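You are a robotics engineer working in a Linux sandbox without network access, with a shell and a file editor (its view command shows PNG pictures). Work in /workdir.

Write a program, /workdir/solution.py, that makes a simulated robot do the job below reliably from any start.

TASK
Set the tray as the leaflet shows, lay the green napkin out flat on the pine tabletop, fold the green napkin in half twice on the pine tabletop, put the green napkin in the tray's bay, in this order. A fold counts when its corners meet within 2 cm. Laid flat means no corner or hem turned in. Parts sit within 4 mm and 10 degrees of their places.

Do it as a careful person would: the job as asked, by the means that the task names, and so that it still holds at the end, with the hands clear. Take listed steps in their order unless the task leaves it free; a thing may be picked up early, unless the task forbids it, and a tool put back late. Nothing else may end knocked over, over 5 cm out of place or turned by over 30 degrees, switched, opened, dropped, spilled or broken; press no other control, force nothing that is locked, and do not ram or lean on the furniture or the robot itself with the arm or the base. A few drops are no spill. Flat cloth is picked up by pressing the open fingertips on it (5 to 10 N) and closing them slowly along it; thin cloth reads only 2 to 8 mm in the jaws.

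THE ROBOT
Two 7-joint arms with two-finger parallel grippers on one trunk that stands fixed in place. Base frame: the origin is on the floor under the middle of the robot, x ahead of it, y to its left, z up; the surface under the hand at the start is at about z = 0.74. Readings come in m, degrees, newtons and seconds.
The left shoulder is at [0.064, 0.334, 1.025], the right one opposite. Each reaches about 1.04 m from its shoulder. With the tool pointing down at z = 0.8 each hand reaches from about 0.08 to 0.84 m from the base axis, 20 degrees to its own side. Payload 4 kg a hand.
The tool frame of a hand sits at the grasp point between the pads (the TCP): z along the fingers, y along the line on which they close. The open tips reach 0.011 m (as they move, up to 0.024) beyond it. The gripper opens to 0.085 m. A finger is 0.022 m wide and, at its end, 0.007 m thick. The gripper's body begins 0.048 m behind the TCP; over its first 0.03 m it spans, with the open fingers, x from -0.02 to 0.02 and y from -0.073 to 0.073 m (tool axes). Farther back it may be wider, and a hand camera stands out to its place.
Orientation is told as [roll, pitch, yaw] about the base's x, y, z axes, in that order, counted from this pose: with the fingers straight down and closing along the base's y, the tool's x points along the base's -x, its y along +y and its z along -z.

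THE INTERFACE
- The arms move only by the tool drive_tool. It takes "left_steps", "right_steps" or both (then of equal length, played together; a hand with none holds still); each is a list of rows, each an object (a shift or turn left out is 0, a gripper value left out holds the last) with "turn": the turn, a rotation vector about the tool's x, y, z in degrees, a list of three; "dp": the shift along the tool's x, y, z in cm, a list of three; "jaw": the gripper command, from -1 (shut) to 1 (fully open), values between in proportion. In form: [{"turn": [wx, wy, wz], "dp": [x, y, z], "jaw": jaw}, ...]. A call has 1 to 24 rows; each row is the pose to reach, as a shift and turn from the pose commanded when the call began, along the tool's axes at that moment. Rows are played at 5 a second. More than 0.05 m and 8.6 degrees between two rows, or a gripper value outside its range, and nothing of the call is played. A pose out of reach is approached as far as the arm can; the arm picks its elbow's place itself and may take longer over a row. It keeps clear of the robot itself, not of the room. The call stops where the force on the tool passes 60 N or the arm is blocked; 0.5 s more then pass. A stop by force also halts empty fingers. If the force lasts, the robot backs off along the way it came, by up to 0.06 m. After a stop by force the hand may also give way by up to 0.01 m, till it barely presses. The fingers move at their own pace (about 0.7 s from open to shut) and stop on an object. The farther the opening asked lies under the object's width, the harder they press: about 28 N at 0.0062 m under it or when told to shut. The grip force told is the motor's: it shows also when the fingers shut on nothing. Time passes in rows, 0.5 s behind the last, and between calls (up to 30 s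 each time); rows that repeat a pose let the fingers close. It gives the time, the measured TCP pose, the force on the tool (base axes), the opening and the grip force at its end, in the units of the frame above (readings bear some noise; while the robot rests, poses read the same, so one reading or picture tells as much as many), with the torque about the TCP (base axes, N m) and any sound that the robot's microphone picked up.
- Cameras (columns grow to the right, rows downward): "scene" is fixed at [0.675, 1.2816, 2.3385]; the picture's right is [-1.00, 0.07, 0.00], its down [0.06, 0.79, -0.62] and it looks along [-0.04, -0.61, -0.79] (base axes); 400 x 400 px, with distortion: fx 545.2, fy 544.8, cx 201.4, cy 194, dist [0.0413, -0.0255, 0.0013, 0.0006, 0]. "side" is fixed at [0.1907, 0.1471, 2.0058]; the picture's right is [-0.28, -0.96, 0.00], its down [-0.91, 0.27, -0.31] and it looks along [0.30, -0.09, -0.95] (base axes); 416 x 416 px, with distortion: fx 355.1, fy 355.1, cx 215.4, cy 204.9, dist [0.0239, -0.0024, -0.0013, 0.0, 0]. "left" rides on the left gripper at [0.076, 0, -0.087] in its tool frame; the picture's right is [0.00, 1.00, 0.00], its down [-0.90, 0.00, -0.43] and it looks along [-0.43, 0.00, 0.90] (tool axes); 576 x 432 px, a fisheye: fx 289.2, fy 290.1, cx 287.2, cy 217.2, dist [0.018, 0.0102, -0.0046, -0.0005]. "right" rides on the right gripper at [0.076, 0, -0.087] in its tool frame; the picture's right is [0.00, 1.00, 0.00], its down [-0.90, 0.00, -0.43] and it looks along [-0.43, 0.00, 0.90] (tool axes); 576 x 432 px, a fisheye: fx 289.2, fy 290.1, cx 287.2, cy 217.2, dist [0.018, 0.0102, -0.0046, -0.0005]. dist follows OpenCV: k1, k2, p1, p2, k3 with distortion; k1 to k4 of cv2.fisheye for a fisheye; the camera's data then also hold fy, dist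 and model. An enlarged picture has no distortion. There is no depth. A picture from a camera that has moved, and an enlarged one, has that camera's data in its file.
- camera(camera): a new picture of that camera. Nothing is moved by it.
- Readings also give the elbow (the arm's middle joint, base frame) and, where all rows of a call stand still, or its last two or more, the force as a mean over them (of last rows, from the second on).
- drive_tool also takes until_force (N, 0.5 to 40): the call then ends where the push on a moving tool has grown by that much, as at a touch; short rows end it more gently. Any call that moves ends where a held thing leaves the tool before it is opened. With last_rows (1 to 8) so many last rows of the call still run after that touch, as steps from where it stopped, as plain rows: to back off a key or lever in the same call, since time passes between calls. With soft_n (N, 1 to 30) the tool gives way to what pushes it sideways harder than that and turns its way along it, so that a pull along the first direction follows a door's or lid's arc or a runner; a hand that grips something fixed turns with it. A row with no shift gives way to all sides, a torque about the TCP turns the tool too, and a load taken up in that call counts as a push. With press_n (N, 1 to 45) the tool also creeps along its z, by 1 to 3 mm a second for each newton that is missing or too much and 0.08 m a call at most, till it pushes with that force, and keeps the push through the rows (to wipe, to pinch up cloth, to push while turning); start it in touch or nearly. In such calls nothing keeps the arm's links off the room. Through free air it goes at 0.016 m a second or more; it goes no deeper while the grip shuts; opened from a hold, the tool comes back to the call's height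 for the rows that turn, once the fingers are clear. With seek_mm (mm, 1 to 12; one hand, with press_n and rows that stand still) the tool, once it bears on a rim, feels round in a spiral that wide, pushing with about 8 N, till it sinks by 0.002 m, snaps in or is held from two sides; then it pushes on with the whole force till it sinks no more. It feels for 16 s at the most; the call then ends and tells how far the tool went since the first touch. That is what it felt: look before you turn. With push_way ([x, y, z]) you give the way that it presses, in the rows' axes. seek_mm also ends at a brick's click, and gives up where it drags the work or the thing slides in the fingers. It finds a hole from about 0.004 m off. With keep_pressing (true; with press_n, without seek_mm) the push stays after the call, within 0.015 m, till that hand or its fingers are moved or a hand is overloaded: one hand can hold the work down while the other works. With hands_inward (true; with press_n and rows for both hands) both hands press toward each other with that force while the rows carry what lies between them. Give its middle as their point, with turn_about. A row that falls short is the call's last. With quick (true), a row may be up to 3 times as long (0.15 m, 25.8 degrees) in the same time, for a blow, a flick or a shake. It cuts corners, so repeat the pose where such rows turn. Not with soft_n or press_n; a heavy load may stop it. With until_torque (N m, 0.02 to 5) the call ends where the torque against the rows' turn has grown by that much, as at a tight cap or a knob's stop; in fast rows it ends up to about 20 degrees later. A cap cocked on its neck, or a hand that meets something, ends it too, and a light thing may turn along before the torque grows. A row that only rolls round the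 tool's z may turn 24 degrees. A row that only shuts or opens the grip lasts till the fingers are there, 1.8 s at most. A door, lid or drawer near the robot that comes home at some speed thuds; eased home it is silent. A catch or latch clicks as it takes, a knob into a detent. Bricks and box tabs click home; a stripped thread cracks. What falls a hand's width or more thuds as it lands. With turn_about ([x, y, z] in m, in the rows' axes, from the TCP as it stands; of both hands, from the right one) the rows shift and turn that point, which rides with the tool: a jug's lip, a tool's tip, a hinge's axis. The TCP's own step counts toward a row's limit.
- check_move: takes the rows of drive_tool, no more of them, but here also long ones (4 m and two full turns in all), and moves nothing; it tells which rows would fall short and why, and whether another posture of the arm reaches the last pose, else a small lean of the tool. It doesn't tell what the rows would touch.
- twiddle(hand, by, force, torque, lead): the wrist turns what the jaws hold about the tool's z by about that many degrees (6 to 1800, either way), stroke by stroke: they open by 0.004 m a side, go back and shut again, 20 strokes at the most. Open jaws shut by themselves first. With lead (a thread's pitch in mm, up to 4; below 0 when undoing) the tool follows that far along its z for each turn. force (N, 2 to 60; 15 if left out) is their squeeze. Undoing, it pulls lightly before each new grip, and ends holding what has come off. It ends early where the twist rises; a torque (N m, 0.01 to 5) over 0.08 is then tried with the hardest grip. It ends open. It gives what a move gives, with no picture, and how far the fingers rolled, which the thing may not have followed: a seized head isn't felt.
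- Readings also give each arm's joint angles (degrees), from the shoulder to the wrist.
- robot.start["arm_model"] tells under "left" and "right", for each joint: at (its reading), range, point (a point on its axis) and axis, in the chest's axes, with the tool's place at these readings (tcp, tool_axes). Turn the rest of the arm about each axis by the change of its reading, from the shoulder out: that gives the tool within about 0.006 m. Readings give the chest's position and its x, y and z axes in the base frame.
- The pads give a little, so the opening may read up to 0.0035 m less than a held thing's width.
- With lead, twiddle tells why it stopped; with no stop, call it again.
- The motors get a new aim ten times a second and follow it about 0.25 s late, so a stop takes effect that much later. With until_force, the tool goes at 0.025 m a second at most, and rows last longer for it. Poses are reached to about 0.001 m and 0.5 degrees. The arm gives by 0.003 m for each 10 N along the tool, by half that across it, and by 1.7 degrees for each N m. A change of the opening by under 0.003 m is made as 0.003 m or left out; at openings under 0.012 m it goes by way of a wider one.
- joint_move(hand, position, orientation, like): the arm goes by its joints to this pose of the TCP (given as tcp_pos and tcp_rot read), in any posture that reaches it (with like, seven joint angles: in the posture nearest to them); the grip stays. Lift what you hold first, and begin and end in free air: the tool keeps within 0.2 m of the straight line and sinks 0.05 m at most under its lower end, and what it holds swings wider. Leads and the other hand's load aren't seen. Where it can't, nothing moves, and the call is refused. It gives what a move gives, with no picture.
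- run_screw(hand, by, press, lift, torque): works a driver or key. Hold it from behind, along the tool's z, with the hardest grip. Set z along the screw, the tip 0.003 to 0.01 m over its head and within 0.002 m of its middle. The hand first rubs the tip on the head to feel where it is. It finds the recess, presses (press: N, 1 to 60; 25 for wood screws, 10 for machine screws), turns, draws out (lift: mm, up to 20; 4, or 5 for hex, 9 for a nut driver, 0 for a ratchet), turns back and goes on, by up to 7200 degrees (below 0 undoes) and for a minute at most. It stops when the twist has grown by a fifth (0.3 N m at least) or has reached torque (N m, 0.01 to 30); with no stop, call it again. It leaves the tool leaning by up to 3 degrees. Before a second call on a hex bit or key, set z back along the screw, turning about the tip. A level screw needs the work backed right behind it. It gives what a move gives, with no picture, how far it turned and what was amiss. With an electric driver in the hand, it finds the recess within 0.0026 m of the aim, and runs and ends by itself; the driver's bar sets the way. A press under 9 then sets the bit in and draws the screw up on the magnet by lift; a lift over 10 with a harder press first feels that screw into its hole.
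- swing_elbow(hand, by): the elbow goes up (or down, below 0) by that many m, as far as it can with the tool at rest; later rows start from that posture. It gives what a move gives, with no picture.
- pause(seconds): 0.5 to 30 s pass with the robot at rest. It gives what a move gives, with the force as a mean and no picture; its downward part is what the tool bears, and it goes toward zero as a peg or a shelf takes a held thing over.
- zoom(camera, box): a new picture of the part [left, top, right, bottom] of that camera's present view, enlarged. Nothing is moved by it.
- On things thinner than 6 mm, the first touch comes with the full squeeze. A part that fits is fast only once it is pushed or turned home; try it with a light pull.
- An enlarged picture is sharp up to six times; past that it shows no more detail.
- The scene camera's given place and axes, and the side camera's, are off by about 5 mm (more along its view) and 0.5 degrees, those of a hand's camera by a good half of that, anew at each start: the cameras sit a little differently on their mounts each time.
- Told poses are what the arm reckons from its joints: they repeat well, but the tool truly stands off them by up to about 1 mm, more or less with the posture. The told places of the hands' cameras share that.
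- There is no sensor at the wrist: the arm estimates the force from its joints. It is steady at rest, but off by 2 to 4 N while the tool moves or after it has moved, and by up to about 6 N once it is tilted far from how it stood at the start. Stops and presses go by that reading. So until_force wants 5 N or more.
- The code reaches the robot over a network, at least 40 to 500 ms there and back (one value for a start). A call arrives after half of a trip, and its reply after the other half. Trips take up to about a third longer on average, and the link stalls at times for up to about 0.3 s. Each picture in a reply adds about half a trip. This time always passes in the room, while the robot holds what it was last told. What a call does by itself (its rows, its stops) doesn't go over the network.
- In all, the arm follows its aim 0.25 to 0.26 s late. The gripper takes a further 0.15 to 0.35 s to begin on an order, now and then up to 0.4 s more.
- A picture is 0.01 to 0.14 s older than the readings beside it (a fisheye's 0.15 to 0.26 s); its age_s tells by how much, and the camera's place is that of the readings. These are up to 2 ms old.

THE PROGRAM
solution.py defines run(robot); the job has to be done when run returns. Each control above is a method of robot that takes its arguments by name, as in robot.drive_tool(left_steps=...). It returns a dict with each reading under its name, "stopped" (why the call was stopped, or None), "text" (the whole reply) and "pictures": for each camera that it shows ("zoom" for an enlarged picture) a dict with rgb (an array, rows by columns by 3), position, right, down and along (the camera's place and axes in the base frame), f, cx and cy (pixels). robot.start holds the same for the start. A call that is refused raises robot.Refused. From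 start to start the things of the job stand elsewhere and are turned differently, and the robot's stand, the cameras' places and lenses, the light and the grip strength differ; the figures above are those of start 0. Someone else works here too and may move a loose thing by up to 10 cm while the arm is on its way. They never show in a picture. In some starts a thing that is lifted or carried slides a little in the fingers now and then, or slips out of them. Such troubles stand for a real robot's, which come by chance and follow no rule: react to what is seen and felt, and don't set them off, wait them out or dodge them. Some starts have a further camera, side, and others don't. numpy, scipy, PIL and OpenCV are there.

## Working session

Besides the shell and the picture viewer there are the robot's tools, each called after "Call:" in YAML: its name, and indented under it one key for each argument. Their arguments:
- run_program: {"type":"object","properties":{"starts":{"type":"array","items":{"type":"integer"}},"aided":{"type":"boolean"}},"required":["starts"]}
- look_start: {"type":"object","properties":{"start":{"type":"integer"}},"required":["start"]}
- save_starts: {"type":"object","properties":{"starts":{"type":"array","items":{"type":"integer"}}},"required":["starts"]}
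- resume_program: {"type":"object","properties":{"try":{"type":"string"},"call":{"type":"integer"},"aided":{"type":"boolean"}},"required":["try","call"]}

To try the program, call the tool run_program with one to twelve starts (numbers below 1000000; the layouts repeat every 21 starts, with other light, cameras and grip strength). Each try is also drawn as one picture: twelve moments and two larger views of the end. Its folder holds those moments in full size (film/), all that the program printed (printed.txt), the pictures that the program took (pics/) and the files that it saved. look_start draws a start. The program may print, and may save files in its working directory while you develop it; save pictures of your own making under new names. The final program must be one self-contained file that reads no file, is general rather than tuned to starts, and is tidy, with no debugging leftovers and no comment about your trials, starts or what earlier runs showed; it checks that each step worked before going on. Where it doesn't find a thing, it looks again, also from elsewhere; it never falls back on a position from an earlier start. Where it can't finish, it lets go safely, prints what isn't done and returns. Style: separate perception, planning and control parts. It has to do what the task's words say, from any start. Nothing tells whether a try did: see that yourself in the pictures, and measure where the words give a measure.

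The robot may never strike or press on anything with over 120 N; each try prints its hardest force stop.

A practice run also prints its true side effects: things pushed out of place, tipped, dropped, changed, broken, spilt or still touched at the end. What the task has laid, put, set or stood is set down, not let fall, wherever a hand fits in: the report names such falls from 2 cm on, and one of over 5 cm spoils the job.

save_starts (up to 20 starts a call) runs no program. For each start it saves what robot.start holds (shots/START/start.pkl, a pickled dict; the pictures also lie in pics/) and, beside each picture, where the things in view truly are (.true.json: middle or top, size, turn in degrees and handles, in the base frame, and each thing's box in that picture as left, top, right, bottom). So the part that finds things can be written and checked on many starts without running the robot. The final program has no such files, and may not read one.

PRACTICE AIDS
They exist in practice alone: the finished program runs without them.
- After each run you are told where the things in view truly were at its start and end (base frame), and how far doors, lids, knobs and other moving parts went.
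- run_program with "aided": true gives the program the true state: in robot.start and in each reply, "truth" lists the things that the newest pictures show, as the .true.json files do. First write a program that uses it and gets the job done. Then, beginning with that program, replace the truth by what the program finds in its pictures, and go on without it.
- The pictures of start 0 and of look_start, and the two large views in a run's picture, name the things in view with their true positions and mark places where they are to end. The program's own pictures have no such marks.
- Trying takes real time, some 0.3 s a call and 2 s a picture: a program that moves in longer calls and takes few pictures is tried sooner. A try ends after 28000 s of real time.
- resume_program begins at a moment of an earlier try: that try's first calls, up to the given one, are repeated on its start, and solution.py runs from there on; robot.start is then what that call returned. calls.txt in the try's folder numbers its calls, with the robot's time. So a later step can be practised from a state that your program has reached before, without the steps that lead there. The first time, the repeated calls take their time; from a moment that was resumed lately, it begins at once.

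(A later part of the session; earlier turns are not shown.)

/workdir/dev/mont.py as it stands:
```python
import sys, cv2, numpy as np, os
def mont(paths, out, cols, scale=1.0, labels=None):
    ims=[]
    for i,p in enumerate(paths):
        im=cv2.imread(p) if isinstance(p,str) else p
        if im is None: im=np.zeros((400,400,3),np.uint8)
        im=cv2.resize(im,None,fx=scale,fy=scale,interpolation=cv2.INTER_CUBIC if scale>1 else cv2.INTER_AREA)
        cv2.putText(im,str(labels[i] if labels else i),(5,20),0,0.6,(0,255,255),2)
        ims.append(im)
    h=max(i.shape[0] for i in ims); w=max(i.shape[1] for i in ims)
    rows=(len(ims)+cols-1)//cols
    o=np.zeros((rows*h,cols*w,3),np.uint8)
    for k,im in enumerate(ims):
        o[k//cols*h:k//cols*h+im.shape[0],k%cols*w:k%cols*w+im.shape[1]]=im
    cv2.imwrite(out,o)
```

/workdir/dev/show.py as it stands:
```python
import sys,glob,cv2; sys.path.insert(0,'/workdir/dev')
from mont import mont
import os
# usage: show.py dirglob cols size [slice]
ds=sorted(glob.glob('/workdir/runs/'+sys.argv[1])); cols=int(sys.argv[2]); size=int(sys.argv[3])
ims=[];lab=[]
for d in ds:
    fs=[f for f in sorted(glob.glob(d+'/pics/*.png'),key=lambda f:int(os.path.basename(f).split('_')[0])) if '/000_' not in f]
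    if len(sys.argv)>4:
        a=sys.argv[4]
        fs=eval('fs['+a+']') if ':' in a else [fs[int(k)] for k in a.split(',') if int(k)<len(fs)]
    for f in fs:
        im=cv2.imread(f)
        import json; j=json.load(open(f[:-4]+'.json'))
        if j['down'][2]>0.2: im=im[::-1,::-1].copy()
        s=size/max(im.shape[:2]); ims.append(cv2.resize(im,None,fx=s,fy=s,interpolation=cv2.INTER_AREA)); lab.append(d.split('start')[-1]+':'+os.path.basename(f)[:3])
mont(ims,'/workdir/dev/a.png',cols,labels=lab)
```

```bash
cd /workdir; cat > dev/b2.py <<'EOF'
import numpy as np, cv2, pickle, os
from scipy.spatial.transform import Rotation as Rot
np.set_printoptions(precision=4, suppress=True, linewidth=200, legacy='1.25')
DOWN = np.diag([1., -1., -1.])
CAM = np.array([0.076, 0, -0.087])
SH = {'left': np.array([0.064, 0.334, 1.025]), 'right': np.array([0.064, -0.334, 1.025])}
LOG = open('log.txt', 'a')
def log(*a): print(*a, file=LOG, flush=True)
def rpy(r): return Rot.from_euler('xyz', r, degrees=True).as_matrix() @ np.diag([-1., 1., -1.])
def unit(a): return np.array([np.cos(np.radians(a)), np.sin(np.radians(a)), 0])
def ori(a):
    """a = heading of the camera's side, lean of the wrist toward x and y"""
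    return (Rot.from_rotvec([-a[2], a[1], 0], degrees=True)*Rot.from_euler('z', a[0], degrees=True)).as_matrix() @ DOWN
def unori(R, near):
    w = -R[:, 2]; h = np.hypot(w[0], w[1]); lean = w[:2]/max(h, 1e-9)*np.degrees(np.arctan2(h, w[2]))
    x = Rot.from_rotvec([lean[1], -lean[0], 0], degrees=True).apply(R[:, 0]); y = np.degrees(np.arctan2(x[1], x[0]))
    return np.r_[near+(y-near+180) % 360-180, lean]
def P(p, head=0, lean=(0, 0)): return np.r_[p, head, lean[:2]].astype(float)
def tipz(gap): return np.interp(gap, [0, 0.02, 0.035, 0.05, 0.07, 0.085], [0.0245, 0.024, 0.0228, 0.0207, 0.016, 0.011])
def tip(p, head, lean=(0, 0), gap=0):
    q = P(p, head, lean); R = ori(q[3:]); q[:3] -= R[:, 2]*tipz(gap); q[2] += 0.009*abs(R[2, 0])+0.005*abs(R[2, 1]); return q
def reach(h, q): return np.linalg.norm(q[:3]-0.3095*ori(q[3:])[:, 2]-SH[h])
def jawof(gap): return float(np.clip(gap/0.085*2-1, -1, 1))
def dz(z): return np.array([0, 0, z, 0, 0, 0])
class Ctl:
    def __init__(s, robot):
        s.r = robot; s.last = robot.start; s.q = {h: P([0, 0, 0]) for h in SH}
        s.sync('left'); s.sync('right')
    def meas(s, h): return np.r_[s.last[h+'_tcp_pos'], unori(rpy(s.last[h+'_tcp_rot']), s.q[h][3])]
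    def sync(s, h): s.q[h] = s.meas(h)
    def home(s, hands=('left', 'right')):
        for h in hands:
            s.last = s.r.joint_move(hand=h, position=[0.47, SH[h][1]*0.9, 1.03], orientation=[0, 0, 180], like=[0, 20, 0, 85, 0, 75, 0])
            s.q[h][3] = 0; s.sync(h)
    def play(s, paths, jaws=None, **kw):
        n = len(next(iter(paths.values()))); s.ok = True
        for a in range(0, n, 24):
            args = {}
            for h, path in paths.items():
                rows = []; R = ori(s.q[h][3:])
                for k, q in enumerate(path[a:a+24]):
                    row = dict(dp=list(100*R.T@(q[:3]-s.q[h][:3])), turn=list(Rot.from_matrix(R.T@ori(q[3:])).as_rotvec(degrees=True)))
                    if jaws is not None: row['jaw'] = jawof(jaws if np.isscalar(jaws) else jaws[a+k])
                    rows.append(row)
                args[h+'_steps'] = rows
            s.last = s.r.drive_tool(**args, **kw)
            for h, path in paths.items():
                s.q[h] = path[a:a+24][-1].copy(); m = s.meas(h); bad = np.linalg.norm((m-s.q[h])[:3]) > 0.010
                if s.last['stopped'] or kw.get('press_n') or bad:
                    if not kw: log('short', h, s.q[h].round(3), m.round(3), round(reach(h, m), 3), (s.last['stopped'] or '')[:60]); s.ok = False
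                    s.sync(h)
                elif a+24 >= n: s.q[h] += 0.5*(m-s.q[h])
            if not s.ok: raise RuntimeError('short')
            if s.last['stopped']: break
        return s.last
    def path(s, goals, step=0.04, hold=1):
        ways = {h: np.array([s.q[h]]+(list(g) if np.ndim(g) == 2 else [g])) for h, g in goals.items()}
        cost = np.max([np.maximum(np.linalg.norm(np.diff(w[:, :3], axis=0), axis=1)/step, np.linalg.norm(np.diff(w[:, 3:], axis=0), axis=1)/8) for w in ways.values()], axis=0)+1e-6
        S = np.r_[0, np.cumsum(cost)]; n = int(np.ceil(S[-1]))
        v = np.minimum(1, np.minimum(np.arange(1, n+3), np.arange(n+2, 0, -1))/2) if n > 2 else np.ones(n)
        t = np.r_[np.cumsum(v)/v.sum()*S[-1], [S[-1]]*hold]
        return {h: np.array([np.interp(t, S, w[:, i]) for i in range(6)]).T for h, w in ways.items()}
    def moves(s, goals, gap=None, step=0.04, hold=0, **kw):
        if isinstance(goals, list): goals = {h: [g[h] for g in goals] for h in goals[0]}
        return s.play(s.path(goals, step, hold), gap, **kw)
    def move(s, h, q, **kw): return s.moves({h: q}, **kw)
    def up(s, hands, z, **kw): return s.moves({h: s.q[h]+dz(z) for h in hands}, **kw)
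    def state(s, tag=''):
        r = s.last
        log(tag, 't', r['time'], *[f"{h[0]}: z {r[h+'_tcp_pos'][2]} F {r[h+'_force'][2]} gap {r[h+'_finger_gap']}" for h in SH], (r['stopped'] or '')[:50])
    def zoom(s, cam, Pt, half_m):
        if cam in SH:
            R = rpy(s.last[cam+'_tcp_rot']); pos = np.array(s.last[cam+'_tcp_pos']) + R@CAM
            ax = R @ np.array([[0, 1, 0], [-0.9026, 0, -0.4304], [-0.4304, 0, 0.9026]]).T
        else:
            pic = s.r.start['pictures'][cam] if cam in s.r.start.get('pictures', {}) else None
            if pic is None: s.pic0 = pic = getattr(s, 'pic0', None) or s.r.camera(camera=cam)['pictures'][cam]
            pos = pic['position']; ax = np.c_[pic['right'], pic['down'], pic['along']]
        x, y, z = (np.array(Pt)-pos) @ ax; d = np.linalg.norm([x, y, z])
        if cam in SH:
            k = 289*np.arctan2(np.hypot(x, y), z)/np.hypot(x, y); u, v, f, W, H = 287+k*x, 217+k*y, 289, 576, 432
        else: f = pic['f']; u, v = pic['cx']+f*x/z, pic['cy']+f*y/z; H, W = pic['rgb'].shape[:2]
        hw = min(f*half_m/d, H/2); u = np.clip(u, hw, W-hw); v = np.clip(v, hw, H-hw)
        return s.r.zoom(camera=cam, box=[u-hw, v-hw, u+hw, v+hw])
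def thing(r, name):
    for o in r.get('truth', []):
        if o['name'] == name: return o
def startno():
    import re
    m = re.search(r'start(\d+)', os.getcwd()); return int(m.group(1)) if m else -1
def mm(a): return np.round(np.array(a)*1000).astype(int).tolist()
def shot(c, Pt, half, tag, cam='scene'):
    n = thing(c.zoom(cam, Pt, half), 'green napkin'); log(tag, n and (mm(n['own_corners']), n['top_z'], n['lies_open']))
    return n and np.array(n['own_corners'])
def run(robot):
    import traceback
    try: main(robot)
    except Exception: log(traceback.format_exc()[-120:])
EOF
cat > dev/c2.py <<'EOF'
TZ = 0.741
def pair(mid, a, half, z, tilts, gap=0, roll=0, inward=False):
    """a: direction from right hand to left; tilts lean the wrists outward; roll leans both toward direction a+90"""
    m = np.r_[mid[:2], z]; u = unit(a); v = unit(a+90)*roll
    return {'left': tip(m+u*half, a, u*tilts[0]+v, gap), 'right': tip(m-u*half, a if inward else a-180, -u*tilts[1]+v, gap)}
def lifted(G, z): return {h: q+dz(z) for h, q in G.items()}
def touch(c, G, gap): c.moves([lifted(G, 0.05), lifted(G, 0.002)], gap=gap)
def pinch(c, G, gap, press=10, n=12):
    touch(c, G, gap)
    js = [gap]*4+list(np.linspace(gap, 0, n))+[0]*3
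    c.play({h: [c.q[h]]*len(js) for h in G}, js, press_n=press); c.state('pinched')
    if c.last['stopped']:
        js = list(np.linspace(max(c.last[h+'_finger_gap'] for h in G), 0, n))+[0]*3
        c.play({h: [c.q[h]]*len(js) for h in G}, js, press_n=press); c.state('pinched')
def laypath(f, start, u, H, S, z0, zend):
    return [f(start+u*S*k, zend+(z0+H-zend)*(1-k**1.25)) for k in np.linspace(0, 1, 9)]
def frame(C):
    good = [i for i in range(4) if abs(C[i][2]-0.741) < 0.004]
    M = np.array([[-1, 1], [-1, -1], [1, -1], [1, 1]])*0.176
    a = (M[good, 0]+1j*M[good, 1]); b = C[good, 0]+1j*C[good, 1]
    r = np.vdot(a-a.mean(), b-b.mean()); r /= abs(r); m = b.mean()-r*a.mean()
    return np.array([m.real, m.imag, 0.741]), np.degrees(np.angle(r))+90
def release(c, G, u, gap=0.03):
    c.moves({h: c.q[h] for h in G}, gap=gap); c.moves({h: [c.q[h]+np.r_[u*0.015+[0, 0, 0.02], 0, 0, 0], c.q[h]+np.r_[u*0.02+[0, 0, 0.12], 0, 0, 0]] for h in G}, step=0.03)
def corners(robot): return np.array(thing(robot.camera(camera='scene'), 'green napkin')['own_corners'])
def spread(C): return mm(max(np.linalg.norm(a-b) for a in C for b in C))
def ang(d): return np.degrees(np.arctan2(d[1], d[0]))
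EOF
cat > dev/m.py <<'EOF'
def main(robot):
    c = Ctl(robot); v = startno(); log('start', v); var = v//21
    C = np.array(thing(robot.start, 'green napkin')['own_corners']); t = np.array(thing(robot.start, 'guest tray')['centre'])
    c.home()
    m, a = frame(C)
    goal = np.array([t[0]-0.01, t[1]+0.32, TZ])
    g = 0.06; tl = (-12, 18)
    G = pair(m, a, 0.13, TZ, tl, g, inward=True)
    c.moves(lifted(G, 0.12), gap=g); touch(c, G, g)
    c.play({h: [c.q[h]]*4 for h in G}, press_n=6)
    E = pair(goal, 90, 0.13, TZ, tl, g, inward=True)
    for h in E: E[h][2] = c.q[h][2]
    c.moves(E, step=0.012, press_n=6)
    c.up(E, 0.06); C = corners(robot); log('flat', mm(C-C.mean(0)))
    m, a = frame(C); g = 0.075; hs = 0.148
    pinch(c, pair(m, a, hs, TZ, tl, g, inward=True), g)
    A = 0; u = unit(A-90); H = 0.155
    f = lambda p, z: pair(p, A, hs+0.001, z, tl, roll=-15, inward=True)
    c.moves(pair(m, a, hs+0.001, TZ+H+0.02, tl, inward=True), step=0.025)
    st = np.array([t[0]-0.005, t[1]+0.36, 0])
    c.moves([pair(m+(st-m)*k, a+(A-a)*k, hs+0.001, TZ+H+0.02, tl, roll=-15*k, inward=True) for k in np.linspace(0, 1, 9)], step=0.02, hold=3)
    c.moves(f(st, TZ+H), step=0.02)
    c.moves(laypath(f, st, u, H-0.005, 0.19, TZ, 0.748), step=0.018)
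    release(c, G, u)
    C = shot(c, goal, 0.25, 'fold1'); log('ERR1', mm(C[3]-C[0]), mm(C[2]-C[1]), 'hem-spine', mm((C.mean(0)-st-u*0.19)@u))
    hem = C.mean(0); a = ang(C[0]+C[3]-C[1]-C[2]); m = hem+unit(a-90)*0.084
    g = 0.078; tl = (8, 20); hs = 0.066
    c.moves([pair(m, 45, 0.17, 0.88, (-12, 18), g, inward=True), pair(m, 90, 0.17, 0.88, (0, 18), g, inward=True), pair(m, 90, 0.17, 0.88, tl, g)], gap=g)
    G = pair(m, a+90, hs, 0.743, tl, g)
    c.moves(lifted(G, 0.08)); pinch(c, G, g)
    f = lambda p, z, r=15: pair(p, 90, hs, z, tl, roll=r)
    c.moves([f(m, 0.8, 0), f(m, TZ+H+0.02)], step=0.025); c.state('lifted'); shot(c, m+[0, 0, 0.08], 0.18, 'lifted')
    u = -unit(0); st = np.array([t[0]+0.05, m[1], 0])
    c.moves(f(st, TZ+H+0.02), step=0.02, hold=3)
    c.moves(laypath(f, st, u, H-0.005, 0.19, TZ, 0.75), step=0.018)
    release(c, G, u)
    c.moves(pair(m, 90, 0.16, 0.9, tl, g, roll=10), gap=g)
    C = shot(c, m, 0.16, 'fold2'); log('ERR2', mm(C-C.mean(0)), spread(C), 'hem-spine', mm((C.mean(0)-st-u*0.19)@u))
    hem = C.mean(0); g, back = {0: (0.06, 0.125), 1: (0.06, 0.145), 2: (0.075, 0.12), 3: (0.075, 0.14)}[var]
    m = hem+u*back; m[1] = st[1]
    G = pair(m, 90, hs, 0.746, tl, g)
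    c.moves(lifted(G, 0.08), gap=g); pinch(c, G, g)
    H = back-g/2+0.01
    c.moves([f(m, 0.8, 0), f(m, 0.77+H+0.03)], step=0.025); c.state('lifted'); shot(c, m+[0, 0, 0.08], 0.18, 'lifted')
    st = np.array([t[0]+0.015, t[1], 0])
    c.moves(f(st, 0.77+H+0.03), step=0.025, hold=3)
    c.moves(laypath(f, st, u, H, H+0.02, 0.749, 0.758), step=0.018)
    release(c, G, u)
    c.moves(pair(t, 90, 0.18, 0.9, tl, g, roll=10), gap=g)
    C = shot(c, t-[0.06, 0, 0], 0.15, 'bay'); log('ERR3', mm(C-t), spread(C))
EOF
cat dev/b2.py dev/c2.py dev/m.py > solution.py
```

```text
(no output)
```

Call:
run_program:
  starts: [2,33,52,82]
  aided: true

```text
start 2: the program ran to its end; ended at 80 s after 24 calls; force stops 0; side effects: gt napkin is still touched; picture: runs/013_start2/film.png
truly, at the start (base frame, m): copper cup middle [0.647, -0.184, 0.76], turned 45.0 degrees; copper cup middle [0.679, -0.368, 0.76], turned 62.0 degrees; salt shaker middle [0.57, -0.277, 0.769], turned -19.0 degrees; pepper shaker middle [0.683, -0.275, 0.769], turned 87.0 degrees; mini white pumpkin middle [0.494, -0.308, 0.76], turned -145.0 degrees; mini orange pumpkin middle [0.513, -0.183, 0.761], turned -105.0 degrees; thanks card middle [0.868, -0.248, 0.776], turned -101.0 degrees; votive candle middle [0.728, -0.221, 0.774], turned -90.0 degrees; votive candle middle [0.491, -0.39, 0.774], turned -114.0 degrees; green napkin middle [0.645, 0.318, 0.74], its own corners [[0.477, 0.512, 0.741], [0.455, 0.16, 0.741], [0.805, 0.132, 0.741], [0.827, 0.484, 0.741]], 100% lying open; pine tabletop top [0.74, 0.15, 0.74], turned -90.0 degrees; tray's bay top [0.584, -0.02, 0.748], turned -90.0 degrees; guest tray middle [0.645, -0.02, 0.753], turned -90.0 degrees
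truly, at the end (base frame, m): copper cup middle [0.647, -0.184, 0.76], turned 45.0 degrees; copper cup middle [0.679, -0.368, 0.76], turned 62.0 degrees; salt shaker middle [0.57, -0.277, 0.769], turned -19.0 degrees; pepper shaker middle [0.683, -0.275, 0.769], turned 87.0 degrees; mini white pumpkin middle [0.494, -0.308, 0.76], turned -145.0 degrees; mini orange pumpkin middle [0.513, -0.183, 0.761], turned -105.0 degrees; thanks card middle [0.868, -0.248, 0.776], turned -101.0 degrees; votive candle middle [0.728, -0.221, 0.774], turned -90.0 degrees; votive candle middle [0.491, -0.39, 0.774], turned -114.0 degrees; green napkin middle [0.636, 0.198, 0.845], its own corners [[0.652, 0.276, 0.762], [0.638, 0.299, 0.776], [0.606, 0.245, 0.741], [0.653, 0.233, 0.741]], 8% lying open; pine tabletop top [0.74, 0.15, 0.74], turned -90.0 degrees; tray's bay top [0.584, -0.02, 0.748], turned -90.0 degrees; guest tray middle [0.645, -0.02, 0.753], turned -90.0 degrees; tray leaflet middle [0.949, 0.1, 0.873], turned -90.0 degrees

start 33: the program ran to its end; ended at 26 s after 7 calls; force stops 0; side effects: none; picture: runs/013_start33/film.png
truly, at the start (base frame, m): copper cup middle [0.52, -0.454, 0.76], turned -143.0 degrees; copper cup middle [0.72, -0.371, 0.76], turned -10.0 degrees; salt shaker middle [0.535, -0.534, 0.769], turned 126.0 degrees; pepper shaker middle [0.333, -0.546, 0.769], turned -28.0 degrees; mini white pumpkin middle [0.335, -0.467, 0.76], turned 98.0 degrees; mini orange pumpkin middle [0.428, -0.431, 0.761], turned -106.0 degrees; thanks card middle [0.657, -0.466, 0.776], turned -90.0 degrees; votive candle middle [0.443, -0.577, 0.774], turned 81.0 degrees; votive candle middle [0.351, -0.399, 0.774], turned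 75.0 degrees; green napkin middle [0.473, 0.181, 0.74], its own corners [[0.312, 0.381, 0.741], [0.277, 0.03, 0.741], [0.625, -0.012, 0.741], [0.661, 0.339, 0.741]], 100% lying open; pine tabletop top [0.59, -0.05, 0.74], turned -90.0 degrees; tray's bay top [0.434, -0.22, 0.748], turned -90.0 degrees; card block middle [0.657, -0.466, 0.748], turned -90.0 degrees; guest tray middle [0.495, -0.22, 0.753], turned -90.0 degrees
truly, at the end (base frame, m): copper cup middle [0.52, -0.454, 0.76], turned -143.0 degrees; copper cup middle [0.72, -0.371, 0.76], turned -10.0 degrees; salt shaker middle [0.535, -0.534, 0.769], turned 126.0 degrees; pepper shaker middle [0.333, -0.546, 0.769], turned -28.0 degrees; mini white pumpkin middle [0.335, -0.467, 0.76], turned 98.0 degrees; mini orange pumpkin middle [0.428, -0.431, 0.761], turned -106.0 degrees; thanks card middle [0.657, -0.466, 0.776], turned -90.0 degrees; votive candle middle [0.443, -0.577, 0.774], turned 81.0 degrees; votive candle middle [0.351, -0.399, 0.774], turned 75.0 degrees; green napkin middle [0.489, 0.101, 0.741], its own corners [[0.321, 0.289, 0.741], [0.308, -0.065, 0.741], [0.658, -0.076, 0.741], [0.654, 0.278, 0.741]], 100% lying open; pine tabletop top [0.59, -0.05, 0.74], turned -90.0 degrees; tray's bay top [0.434, -0.22, 0.748], turned -90.0 degrees; guest tray middle [0.495, -0.22, 0.753], turned -90.0 degrees; tray leaflet middle [0.799, -0.1, 0.873], turned -90.0 degrees

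start 52: the program ran to its end; ended at 30 s after 7 calls; force stops 0; side effects: none; picture: runs/013_start52/film.png
truly, at the start (base frame, m): copper cup middle [0.397, -0.332, 0.76], turned 167.0 degrees; copper cup middle [0.792, -0.293, 0.76], turned 160.0 degrees; salt shaker middle [0.331, -0.376, 0.769], turned 50.0 degrees; pepper shaker middle [0.354, -0.221, 0.769], turned -115.0 degrees; mini white pumpkin middle [0.669, -0.36, 0.76], turned -26.0 degrees; mini orange pumpkin middle [0.487, -0.212, 0.761], turned -82.0 degrees; thanks card middle [0.692, -0.256, 0.776], turned -82.0 degrees; votive candle middle [0.567, -0.215, 0.774], turned -94.0 degrees; votive candle middle [0.424, -0.267, 0.774], turned -180.0 degrees; green napkin middle [0.455, 0.392, 0.74], its own corners [[0.33, 0.617, 0.741], [0.246, 0.276, 0.719], [0.573, 0.177, 0.741], [0.667, 0.518, 0.741]], 100% lying open; pine tabletop top [0.59, 0.15, 0.74], turned -90.0 degrees; tray's bay top [0.434, -0.02, 0.748], turned -90.0 degrees; guest tray middle [0.495, -0.02, 0.753], turned -90.0 degrees; card block middle [0.692, -0.256, 0.748], turned -82.0 degrees; tray leaflet middle [0.793, 0.101, 0.873], turned -91.0 degrees
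truly, at the end (base frame, m): copper cup middle [0.397, -0.332, 0.76], turned 167.0 degrees; copper cup middle [0.792, -0.293, 0.76], turned 160.0 degrees; salt shaker middle [0.331, -0.376, 0.769], turned 50.0 degrees; pepper shaker middle [0.354, -0.221, 0.769], turned -115.0 degrees; mini white pumpkin middle [0.669, -0.36, 0.76], turned -26.0 degrees; mini orange pumpkin middle [0.487, -0.212, 0.761], turned -82.0 degrees; thanks card middle [0.692, -0.256, 0.776], turned -82.0 degrees; votive candle middle [0.567, -0.215, 0.774], turned -94.0 degrees; votive candle middle [0.424, -0.267, 0.774], turned -180.0 degrees; green napkin middle [0.488, 0.302, 0.741], its own corners [[0.316, 0.49, 0.741], [0.308, 0.136, 0.741], [0.651, 0.122, 0.741], [0.66, 0.475, 0.741]], 100% lying open; pine tabletop top [0.59, 0.15, 0.74], turned -90.0 degrees; tray's bay top [0.434, -0.02, 0.748], turned -90.0 degrees; guest tray middle [0.495, -0.02, 0.753], turned -90.0 degrees; tray leaflet middle [0.793, 0.101, 0.873], turned -91.0 degrees

start 82: the program ran to its end; ended at 41 s after 11 calls; force stops 0; side effects: gt napkin is still touched; picture: runs/013_start82/film.png
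truly, at the start (base frame, m): copper cup middle [0.791, -0.226, 0.76], turned 154.0 degrees; copper cup middle [0.557, -0.357, 0.76], turned -96.0 degrees; salt shaker middle [0.382, -0.438, 0.769], turned -52.0 degrees; pepper shaker middle [0.405, -0.257, 0.769], turned 165.0 degrees; mini white pumpkin middle [0.456, -0.379, 0.76], turned -69.0 degrees; mini orange pumpkin middle [0.474, -0.301, 0.761], turned -79.0 degrees; thanks card middle [0.688, -0.255, 0.776], turned -51.0 degrees; votive candle middle [0.389, -0.314, 0.774], turned -90.0 degrees; votive candle middle [0.75, -0.395, 0.774], turned -143.0 degrees; green napkin middle [0.547, 0.24, 0.741], its own corners [[0.432, 0.469, 0.741], [0.324, 0.133, 0.741], [0.654, 0.045, 0.777], [0.764, 0.355, 0.741]], 100% lying open; pine tabletop top [0.64, 0.1, 0.74], turned -90.0 degrees; tray's bay top [0.484, -0.07, 0.748], turned -90.0 degrees; guest tray middle [0.545, -0.07, 0.753], turned -90.0 degrees; card block middle [0.688, -0.255, 0.748], turned -51.0 degrees
truly, at the end (base frame, m): copper cup middle [0.791, -0.226, 0.76], turned 154.0 degrees; copper cup middle [0.557, -0.357, 0.76], turned -96.0 degrees; salt shaker middle [0.382, -0.438, 0.769], turned -52.0 degrees; pepper shaker middle [0.405, -0.257, 0.769], turned 165.0 degrees; mini white pumpkin middle [0.456, -0.379, 0.76], turned -69.0 degrees; mini orange pumpkin middle [0.474, -0.301, 0.761], turned -79.0 degrees; thanks card middle [0.688, -0.255, 0.776], turned -51.0 degrees; votive candle middle [0.389, -0.314, 0.774], turned -90.0 degrees; votive candle middle [0.75, -0.395, 0.774], turned -143.0 degrees; green napkin middle [0.541, 0.231, 0.753], its own corners [[0.401, 0.414, 0.741], [0.431, 0.061, 0.741], [0.643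, 0.045, 0.747], [0.69, 0.389, 0.741]], 74% lying open; pine tabletop top [0.64, 0.1, 0.74], turned -90.0 degrees; tray's bay top [0.484, -0.07, 0.748], turned -90.0 degrees; guest tray middle [0.545, -0.07, 0.753], turned -90.0 degrees; tray leaflet middle [0.842, 0.037, 0.873], turned -91.0 degrees; card block middle [0.688, -0.255, 0.748], turned -51.0 degrees
```

```bash
cd /workdir; for d in runs/013_*; do cat $d/log.txt | cut -c1-210; done; python3 dev/show.py '013_*' 5 320 1:6
```

```text
start 2
flat [[-170, 182, 0], [-177, -172, 0], [174, -182, 0], [174, 172, 0]]
pinched t 31.6 l: z 0.7628 F -1.1 gap 0.0543 r: z 0.7641 F 2.7 gap 0.0475 stopped in row 9 (left hand): the held thing left 
pinched t 40.9 l: z 0.7667 F 10.4 gap 0.0027 r: z 0.7669 F 11.4 gap 0.0061 
fold1 ([[819, 294, 741], [465, 281, 741], [449, 275, 741], [800, 288, 741]], 0.761, 0.5)
ERR1 [-19, -6, 0] [-16, -6, 0] hem-spine -134
pinched t 76.9 l: z 0.7665 F 9.6 gap 0.0106 r: z 0.7663 F 12.1 gap 0.0023 
short right [  0.63    0.126   0.943 -90.    -15.    -20.   ] [  0.63    0.126   0.932 -90.128 -14.586 -19.082] 0.637 
, in play
    if not s.ok: raise RuntimeError('short')
                 ^^^^^^^^^^^^^^^^^^^^^^^^^^^
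RuntimeError: short

start 33
short left [  0.487   0.228   0.819  90.268  -0.239 -12.001] [  0.486   0.228   0.813  90.321   0.264 -11.999] 0.465 stopped in row 2 (left hand): the held thing left the tool; 
short right [  0.486  -0.029   0.821  89.849   0.24  -18.701] [  0.485  -0.034   0.812  89.964   0.375 -18.1  ] 0.477 stopped in row 2 (left hand): the held thing left the tool; 
, in play
    if not s.ok: raise RuntimeError('short')
                 ^^^^^^^^^^^^^^^^^^^^^^^^^^^
RuntimeError: short

start 52
short left [  0.486   0.427   0.821  90.168  -0.26  -12.101] [  0.485   0.427   0.816  90.179  -0.159 -12.201] 0.431 stopped in row 2 (left hand): the held thing left the tool; 
short right [  0.484   0.174   0.821  89.817   0.036 -18.8  ] [  0.485   0.167   0.81   89.816   0.039 -17.9  ] 0.59 stopped in row 2 (left hand): the held thing left the tool; 
, in play
    if not s.ok: raise RuntimeError('short')
                 ^^^^^^^^^^^^^^^^^^^^^^^^^^^
RuntimeError: short

start 82
flat [[-168, 184, 0], [-178, -170, 0], [168, -184, 0], [178, 169, 0]]
pinched t 39.9 l: z 0.7669 F 11.7 gap 0.0079 r: z 0.7676 F 9.9 gap 0.0029 
short left [  0.539   0.394   0.942  88.076  -0.403 -11.993] [  0.538   0.394   0.822  88.121  -0.197 -12.   ] 0.483 stopped in row 4 (left hand): the held thing left the tool; 
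short right [  0.529   0.093   0.942  88.076  -0.604 -17.99 ] [  0.53    0.094   0.82   88.048  -0.327 -18.099] 0.578 stopped in row 4 (left hand): the held thing left the tool; 
, in play
    if not s.ok: raise RuntimeError('short')
                 ^^^^^^^^^^^^^^^^^^^^^^^^^^^
RuntimeError: short
```

View /workdir/dev/a.png

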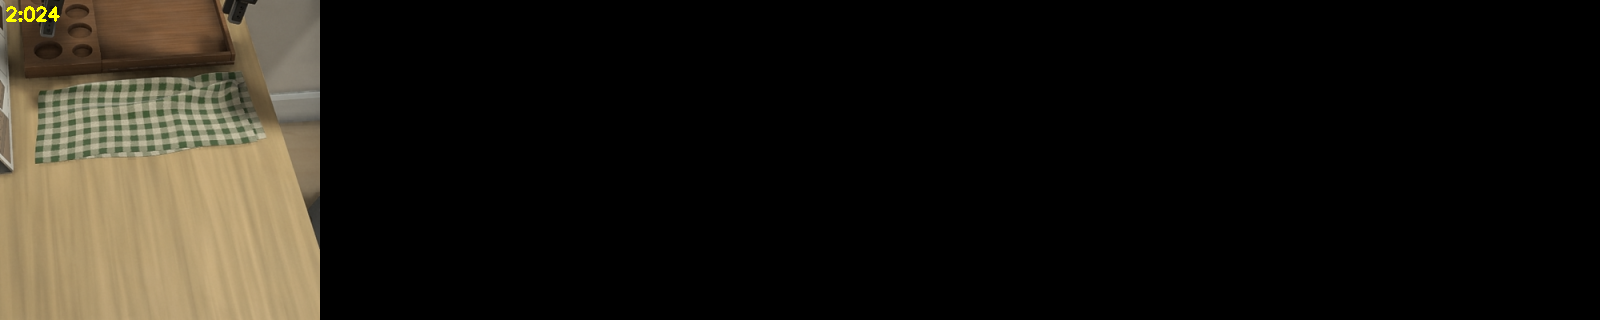

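```bash
cd /workdir; python3 - <<'EOF'
s=open('dev/b2.py').read()
s=s.replace("""    def moves(s, goals, gap=None, step=0.04, hold=0, **kw):
        if isinstance(goals, list): goals = {h: [g[h] for g in goals] for h in goals[0]}
        return s.play(s.path(goals, step, hold), gap, **kw)""","""    def moves(s, goals, gap=None, step=0.04, hold=0, **kw):
        if isinstance(goals, list): goals = {h: [g[h] for g in goals] for h in goals[0]}
        s.play(s.path(goals, step, hold), gap, **kw)
        if 'held thing' in (s.last['stopped'] or '') and all(s.last[h+'_finger_gap'] > 0.02 for h in goals):
            s.play(s.path({h: g[-1] if np.ndim(g) == 2 else g for h, g in goals.items()}, step, hold), gap, **kw)
        return s.last""")
s=s.replace("""                    if not kw: log('short'""","""                    if not kw and 'held thing' not in (s.last['stopped'] or '') and np.linalg.norm((m-s.q[h])[:3]) > 0.015: log('short'""")
s=s.replace("""            if s.last['stopped']: break
""","""            if s.last['stopped']: log('stop:', s.last['stopped'][:48]); break
""")
open('dev/b2.py','w').write(s)
EOF
cat > dev/m.py <<'EOF'
def main(robot):
    c = Ctl(robot); v = startno(); log('start', v); var = v//21
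    C = np.array(thing(robot.start, 'green napkin')['own_corners'])
    c.home()
    tl = (0, 15)
    for k in range(5):
        m, a = frame(C)
        g, pr, n = {0: (0.075, 10, 12), 1: (0.06, 6, 10), 2: (0.05, 8, 16), 3: (0.075, 6, 6)}[var]
        G = pair(m, a, 0.148, TZ, tl, g)
        if k == 0: c.moves(lifted(G, 0.12), gap=g)
        touch(c, G, g)
        js = [g]*4+list(np.linspace(g, 0, n))+[0]*3
        c.play({h: [c.q[h]]*len(js) for h in G}, js, press_n=pr)
        g1 = [c.last[h+'_finger_gap'] for h in G]; f1 = [c.last[h+'_grasp_force'] for h in G]
        for h in G: c.zoom(h, c.q[h][:3]-[0, 0, 0.01], 0.045)
        c.up(G, 0.02, step=0.01); g2 = [c.last[h+'_finger_gap'] for h in G]
        c.up(G, -0.018, step=0.01)
        js = [0]*4+list(np.linspace(0, 0.085, 12))+[0.085]*2
        c.play({h: [c.q[h]]*len(js) for h in G}, js, press_n=8)
        c.up(G, 0.05)
        n = thing(robot.camera(camera='scene'), 'green napkin'); C = np.array(n['own_corners'])
        log(k, g1, f1, g2, n['top_z'], n['lies_open'], mm(np.linalg.norm(C[3]-C[0])), mm(np.linalg.norm(C[2]-C[1])))
EOF
cat dev/b2.py dev/c2.py dev/m.py > solution.py
```

```text
(no output)
```

Call:
run_program:
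  starts: [0,21,42,63]
  aided: true

```text
start 0: the program ran to its end; ended at 116 s after 48 calls; force stops 0; side effects: none; picture: runs/014_start0/film.png
truly, at the start (base frame, m): copper cup middle [0.554, -0.364, 0.76], turned -65.0 degrees; copper cup middle [0.787, -0.336, 0.76], turned 67.0 degrees; salt shaker middle [0.378, -0.364, 0.769], turned -26.0 degrees; pepper shaker middle [0.375, -0.511, 0.769], turned -60.0 degrees; mini white pumpkin middle [0.466, -0.447, 0.76], turned -93.0 degrees; mini orange pumpkin middle [0.438, -0.367, 0.761], turned -81.0 degrees; thanks card middle [0.695, -0.387, 0.776], turned -85.0 degrees; votive candle middle [0.484, -0.529, 0.774], turned 29.0 degrees; votive candle middle [0.536, -0.444, 0.774], turned 42.0 degrees; green napkin middle [0.523, 0.172, 0.74], its own corners [[0.335, 0.347, 0.741], [0.351, -0.006, 0.741], [0.702, 0.003, 0.741], [0.686, 0.356, 0.741]], 100% lying open; pine tabletop top [0.64, 0.0, 0.74], turned -90.0 degrees; tray's bay top [0.484, -0.17, 0.748], turned -90.0 degrees; card block middle [0.695, -0.387, 0.748], turned -85.0 degrees; guest tray middle [0.545, -0.17, 0.753], turned -90.0 degrees
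truly, at the end (base frame, m): copper cup middle [0.554, -0.364, 0.76], turned -65.0 degrees; copper cup middle [0.787, -0.336, 0.76], turned 67.0 degrees; salt shaker middle [0.378, -0.364, 0.769], turned -26.0 degrees; pepper shaker middle [0.375, -0.511, 0.769], turned -60.0 degrees; mini white pumpkin middle [0.466, -0.447, 0.76], turned -93.0 degrees; mini orange pumpkin middle [0.438, -0.367, 0.761], turned -81.0 degrees; thanks card middle [0.695, -0.387, 0.776], turned -85.0 degrees; votive candle middle [0.484, -0.529, 0.774], turned 29.0 degrees; votive candle middle [0.536, -0.444, 0.774], turned 42.0 degrees; green napkin middle [0.513, 0.177, 0.744], its own corners [[0.381, 0.358, 0.741], [0.393, 0.007, 0.741], [0.653, 0.008, 0.741], [0.63, 0.357, 0.741]], 77% lying open; pine tabletop top [0.64, 0.0, 0.74], turned -90.0 degrees; tray's bay top [0.484, -0.17, 0.748], turned -90.0 degrees; guest tray middle [0.545, -0.17, 0.753], turned -90.0 degrees; tray leaflet middle [0.849, -0.05, 0.873], turned -90.0 degrees

start 21: the program ran to its end; ended at 140 s after 48 calls; force stops 0; side effects: none; picture: runs/014_start21/film.png
truly, at the start (base frame, m): copper cup middle [0.554, -0.364, 0.76], turned -65.0 degrees; copper cup middle [0.787, -0.336, 0.76], turned 67.0 degrees; salt shaker middle [0.378, -0.365, 0.769], turned -26.0 degrees; pepper shaker middle [0.375, -0.511, 0.769], turned -60.0 degrees; mini white pumpkin middle [0.466, -0.447, 0.76], turned -93.0 degrees; mini orange pumpkin middle [0.437, -0.367, 0.761], turned -81.0 degrees; thanks card middle [0.695, -0.387, 0.776], turned -85.0 degrees; votive candle middle [0.483, -0.529, 0.774], turned 29.0 degrees; votive candle middle [0.536, -0.445, 0.774],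 turned 42.0 degrees; green napkin middle [0.523, 0.171, 0.74], its own corners [[0.335, 0.346, 0.741], [0.351, -0.007, 0.741], [0.702, 0.003, 0.741], [0.686, 0.355, 0.741]], 100% lying open; pine tabletop top [0.64, 0.0, 0.74], turned -90.0 degrees; tray's bay top [0.484, -0.17, 0.748], turned -90.0 degrees; guest tray middle [0.545, -0.17, 0.753], turned -90.0 degrees; card block middle [0.695, -0.387, 0.748], turned -85.0 degrees
truly, at the end (base frame, m): copper cup middle [0.554, -0.364, 0.76], turned -65.0 degrees; copper cup middle [0.787, -0.336, 0.76], turned 67.0 degrees; salt shaker middle [0.378, -0.365, 0.769], turned -26.0 degrees; pepper shaker middle [0.375, -0.511, 0.769], turned -60.0 degrees; mini white pumpkin middle [0.466, -0.447, 0.76], turned -93.0 degrees; mini orange pumpkin middle [0.437, -0.367, 0.761], turned -81.0 degrees; thanks card middle [0.695, -0.387, 0.776], turned -85.0 degrees; votive candle middle [0.483, -0.529, 0.774], turned 29.0 degrees; votive candle middle [0.536, -0.445, 0.774], turned 42.0 degrees; green napkin middle [0.506, 0.169, 0.743], its own corners [[0.331, 0.324, 0.741], [0.392, -0.022, 0.741], [0.678, 0.023, 0.741], [0.605, 0.367, 0.741]], 85% lying open; pine tabletop top [0.64, 0.0, 0.74], turned -90.0 degrees; tray's bay top [0.484, -0.17, 0.748], turned -90.0 degrees; guest tray middle [0.545, -0.17, 0.753], turned -90.0 degrees; tray leaflet middle [0.849, -0.05, 0.873], turned -90.0 degrees

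start 42: the program ran to its end; ended at 146 s after 49 calls; force stops 0; side effects: none; picture: runs/014_start42/film.png
truly, at the start (base frame, m): copper cup middle [0.554, -0.364, 0.76], turned -65.0 degrees; copper cup middle [0.787, -0.336, 0.76], turned 67.0 degrees; salt shaker middle [0.378, -0.365, 0.769], turned -26.0 degrees; pepper shaker middle [0.375, -0.511, 0.769], turned -60.0 degrees; mini white pumpkin middle [0.466, -0.447, 0.76], turned -93.0 degrees; mini orange pumpkin middle [0.437, -0.367, 0.761], turned -81.0 degrees; thanks card middle [0.695, -0.387, 0.776], turned -85.0 degrees; votive candle middle [0.483, -0.529, 0.774], turned 29.0 degrees; votive candle middle [0.536, -0.445, 0.774], turned 42.0 degrees; green napkin middle [0.523, 0.171, 0.74], its own corners [[0.335, 0.346, 0.741], [0.351, -0.007, 0.741], [0.702, 0.003, 0.741], [0.686, 0.355, 0.741]], 100% lying open; pine tabletop top [0.64, 0.0, 0.74], turned -90.0 degrees; tray's bay top [0.484, -0.17, 0.748], turned -90.0 degrees; guest tray middle [0.545, -0.17, 0.753], turned -90.0 degrees; card block middle [0.695, -0.387, 0.748], turned -85.0 degrees; tray leaflet middle [0.849, -0.05, 0.873], turned -90.0 degrees
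truly, at the end (base frame, m): copper cup middle [0.554, -0.364, 0.76], turned -65.0 degrees; copper cup middle [0.787, -0.336, 0.76], turned 67.0 degrees; salt shaker middle [0.378, -0.365, 0.769], turned -26.0 degrees; pepper shaker middle [0.375, -0.511, 0.769], turned -60.0 degrees; mini white pumpkin middle [0.466, -0.447, 0.76], turned -93.0 degrees; mini orange pumpkin middle [0.437, -0.367, 0.761], turned -81.0 degrees; thanks card middle [0.695, -0.387, 0.776], turned -85.0 degrees; votive candle middle [0.483, -0.529, 0.774], turned 29.0 degrees; votive candle middle [0.536, -0.445, 0.774], turned 42.0 degrees; green napkin middle [0.523, 0.171, 0.742], its own corners [[0.354, 0.339, 0.741], [0.39, -0.012, 0.741], [0.683, 0.011, 0.741], [0.643, 0.362, 0.741]], 88% lying open; pine tabletop top [0.64, 0.0, 0.74], turned -90.0 degrees; tray's bay top [0.484, -0.17, 0.748], turned -90.0 degrees; guest tray middle [0.545, -0.17, 0.753], turned -90.0 degrees; tray leaflet middle [0.849, -0.05, 0.873], turned -90.0 degrees; card block middle [0.695, -0.387, 0.748], turned -85.0 degrees

start 63: the program ran to its end; ended at 146 s after 49 calls; force stops 0; side effects: none; picture: runs/014_start63/film.png
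truly, at the start (base frame, m): copper cup middle [0.554, -0.364, 0.76], turned -65.0 degrees; copper cup middle [0.787, -0.336, 0.76], turned 67.0 degrees; salt shaker middle [0.378, -0.365, 0.769], turned -26.0 degrees; pepper shaker middle [0.375, -0.511, 0.769], turned -60.0 degrees; mini white pumpkin middle [0.466, -0.447, 0.76], turned -93.0 degrees; mini orange pumpkin middle [0.437, -0.367, 0.761], turned -81.0 degrees; thanks card middle [0.695, -0.387, 0.776], turned -85.0 degrees; votive candle middle [0.483, -0.529, 0.774], turned 29.0 degrees; votive candle middle [0.536, -0.445, 0.774], turned 42.0 degrees; green napkin middle [0.523, 0.171, 0.74], its own corners [[0.335, 0.346, 0.741], [0.351, -0.007, 0.741], [0.702, 0.003, 0.741], [0.686, 0.355, 0.741]], 100% lying open; pine tabletop top [0.64, 0.0, 0.74], turned -90.0 degrees; tray's bay top [0.484, -0.17, 0.748], turned -90.0 degrees; guest tray middle [0.545, -0.17, 0.753], turned -90.0 degrees; card block middle [0.695, -0.387, 0.748], turned -85.0 degrees; tray leaflet middle [0.849, -0.05, 0.873], turned -90.0 degrees
truly, at the end (base frame, m): copper cup middle [0.554, -0.364, 0.76], turned -65.0 degrees; copper cup middle [0.787, -0.336, 0.76], turned 67.0 degrees; salt shaker middle [0.378, -0.365, 0.769], turned -26.0 degrees; pepper shaker middle [0.375, -0.511, 0.769], turned -60.0 degrees; mini white pumpkin middle [0.466, -0.447, 0.76], turned -93.0 degrees; mini orange pumpkin middle [0.437, -0.367, 0.761], turned -81.0 degrees; thanks card middle [0.695, -0.387, 0.776], turned -85.0 degrees; votive candle middle [0.483, -0.529, 0.774], turned 29.0 degrees; votive candle middle [0.536, -0.445, 0.774], turned 42.0 degrees; green napkin middle [0.514, 0.183, 0.743], its own corners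 [[0.377, 0.375, 0.741], [0.36, 0.021, 0.741], [0.669, 0.006, 0.741], [0.647, 0.358, 0.741]], 88% lying open; pine tabletop top [0.64, 0.0, 0.74], turned -90.0 degrees; tray's bay top [0.484, -0.17, 0.748], turned -90.0 degrees; guest tray middle [0.545, -0.17, 0.753], turned -90.0 degrees; tray leaflet middle [0.849, -0.05, 0.873], turned -90.0 degrees
```

```bash
cd /workdir; for d in runs/014_*; do cat $d/log.txt | cut -c1-210; done; cat dev/show.py; ls runs/014_start0/pics | head -12
```

```text
start 0
0 [0.0024, 0.006] [27.9, 5.9] [0.0024, 0.002] 0.757 0.94 331 309
1 [0.0028, 0.002] [8.9, 27.9] [0.0028, 0.002] 0.768 0.83 277 280
stop: stopped in row 10 (right hand): the held thing l
2 [0.0388, 0.0416] [0.4, 0.5] [0.0416, 0.0412] 0.763 0.82 260 288
3 [0.0084, 0.01] [24.9, 27.3] [0.008, 0.01] 0.767 0.84 255 308
4 [0.0028, 0.0068] [13.1, 24.2] [0.0028, 0.002] 0.767 0.77 249 260
start 21
0 [0.0067, 0.0024] [4.0, 24.7] [0.0024, 0.0024] 0.755 0.95 318 326
1 [0.0067, 0.0024] [3.1, 24.7] [0.0019, 0.0024] 0.755 0.92 289 327
2 [0.0076, 0.0024] [4.6, 24.8] [0.0024, 0.0024] 0.772 0.85 241 324
stop: stopped in row 5 (right hand): the held thing le
3 [0.0081, 0.0081] [6.2, 5.3] [0.0076, 0.0016] 0.758 0.89 275 331
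4 [0.0089, 0.0019] [21.4, 24.6] [0.0084, 0.0019] 0.76 0.85 277 290
start 42
stop: stopped in row 19 (left hand): the held thing le
0 [0.0027, 0.0019] [0.4, 25.5] [0.0027, 0.003] 0.754 0.98 346 315
1 [0.0019, 0.0019] [16.6, 21.7] [0.0019, 0.0019] 0.755 0.92 292 325
2 [0.0019, 0.0023] [31.5, 41.0] [0.0019, 0.0019] 0.755 0.9 287 324
3 [0.0019, 0.0019] [40.9, 40.5] [0.0019, 0.0019] 0.755 0.88 295 292
stop: stopped in row 2 (right hand): the held thing le
4 [0.0019, 0.0019] [40.4, 41.0] [0.0019, 0.0019] 0.756 0.88 290 294
start 63
0 [0.0029, 0.0061] [14.2, 6.2] [0.0029, 0.0025] 0.76 0.95 349 305
1 [0.0094, 0.0022] [29.7, 31.7] [0.0025, 0.0022] 0.761 0.93 324 307
2 [0.0025, 0.0025] [10.3, 7.5] [0.0025, 0.0025] 0.76 0.91 304 307
stop: stopped in row 2 (right hand): the held thing le
3 [0.0076, 0.0068] [7.2, 3.2] [0.0022, 0.0022] 0.762 0.92 301 312
4 [0.0022, 0.0083] [31.4, 9.7] [0.0022, 0.0022] 0.768 0.88 271 309
import sys,glob,cv2; sys.path.insert(0,'/workdir/dev')
from mont import mont
import os
# usage: show.py dirglob cols size [slice]
ds=sorted(glob.glob('/workdir/runs/'+sys.argv[1])); cols=int(sys.argv[2]); size=int(sys.argv[3])
ims=[];lab=[]
for d in ds:
    fs=[f for f in sorted(glob.glob(d+'/pics/*.png'),key=lambda f:int(os.path.basename(f).split('_')[0])) if '/000_' not in f]
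    if len(sys.argv)>4:
        a=sys.argv[4]
        fs=eval('fs['+a+']') if ':' in a else [fs[int(k)] for k in a.split(',') if int(k)<len(fs)]
    for f in fs:
        im=cv2.imread(f)
        import json; j=json.load(open(f[:-4]+'.json'))
        if j['down'][2]>0.2: im=im[::-1,::-1].copy()
        s=size/max(im.shape[:2]); ims.append(cv2.resize(im,None,fx=s,fy=s,interpolation=cv2.INTER_AREA)); lab.append(d.split('start')[-1]+':'+os.path.basename(f)[:3])
mont(ims,'/workdir/dev/a.png',cols,labels=lab)
000_left.json
000_left.png
000_right.json
000_right.png
000_scene.json
000_scene.png
000_side.json
000_side.png
009_zoom.json
009_zoom.png
010_zoom.json
010_zoom.png
```

```bash
cd /workdir; python3 dev/show.py '014_*' 4 380 0,1,3,4
```

```text
(no output)
```

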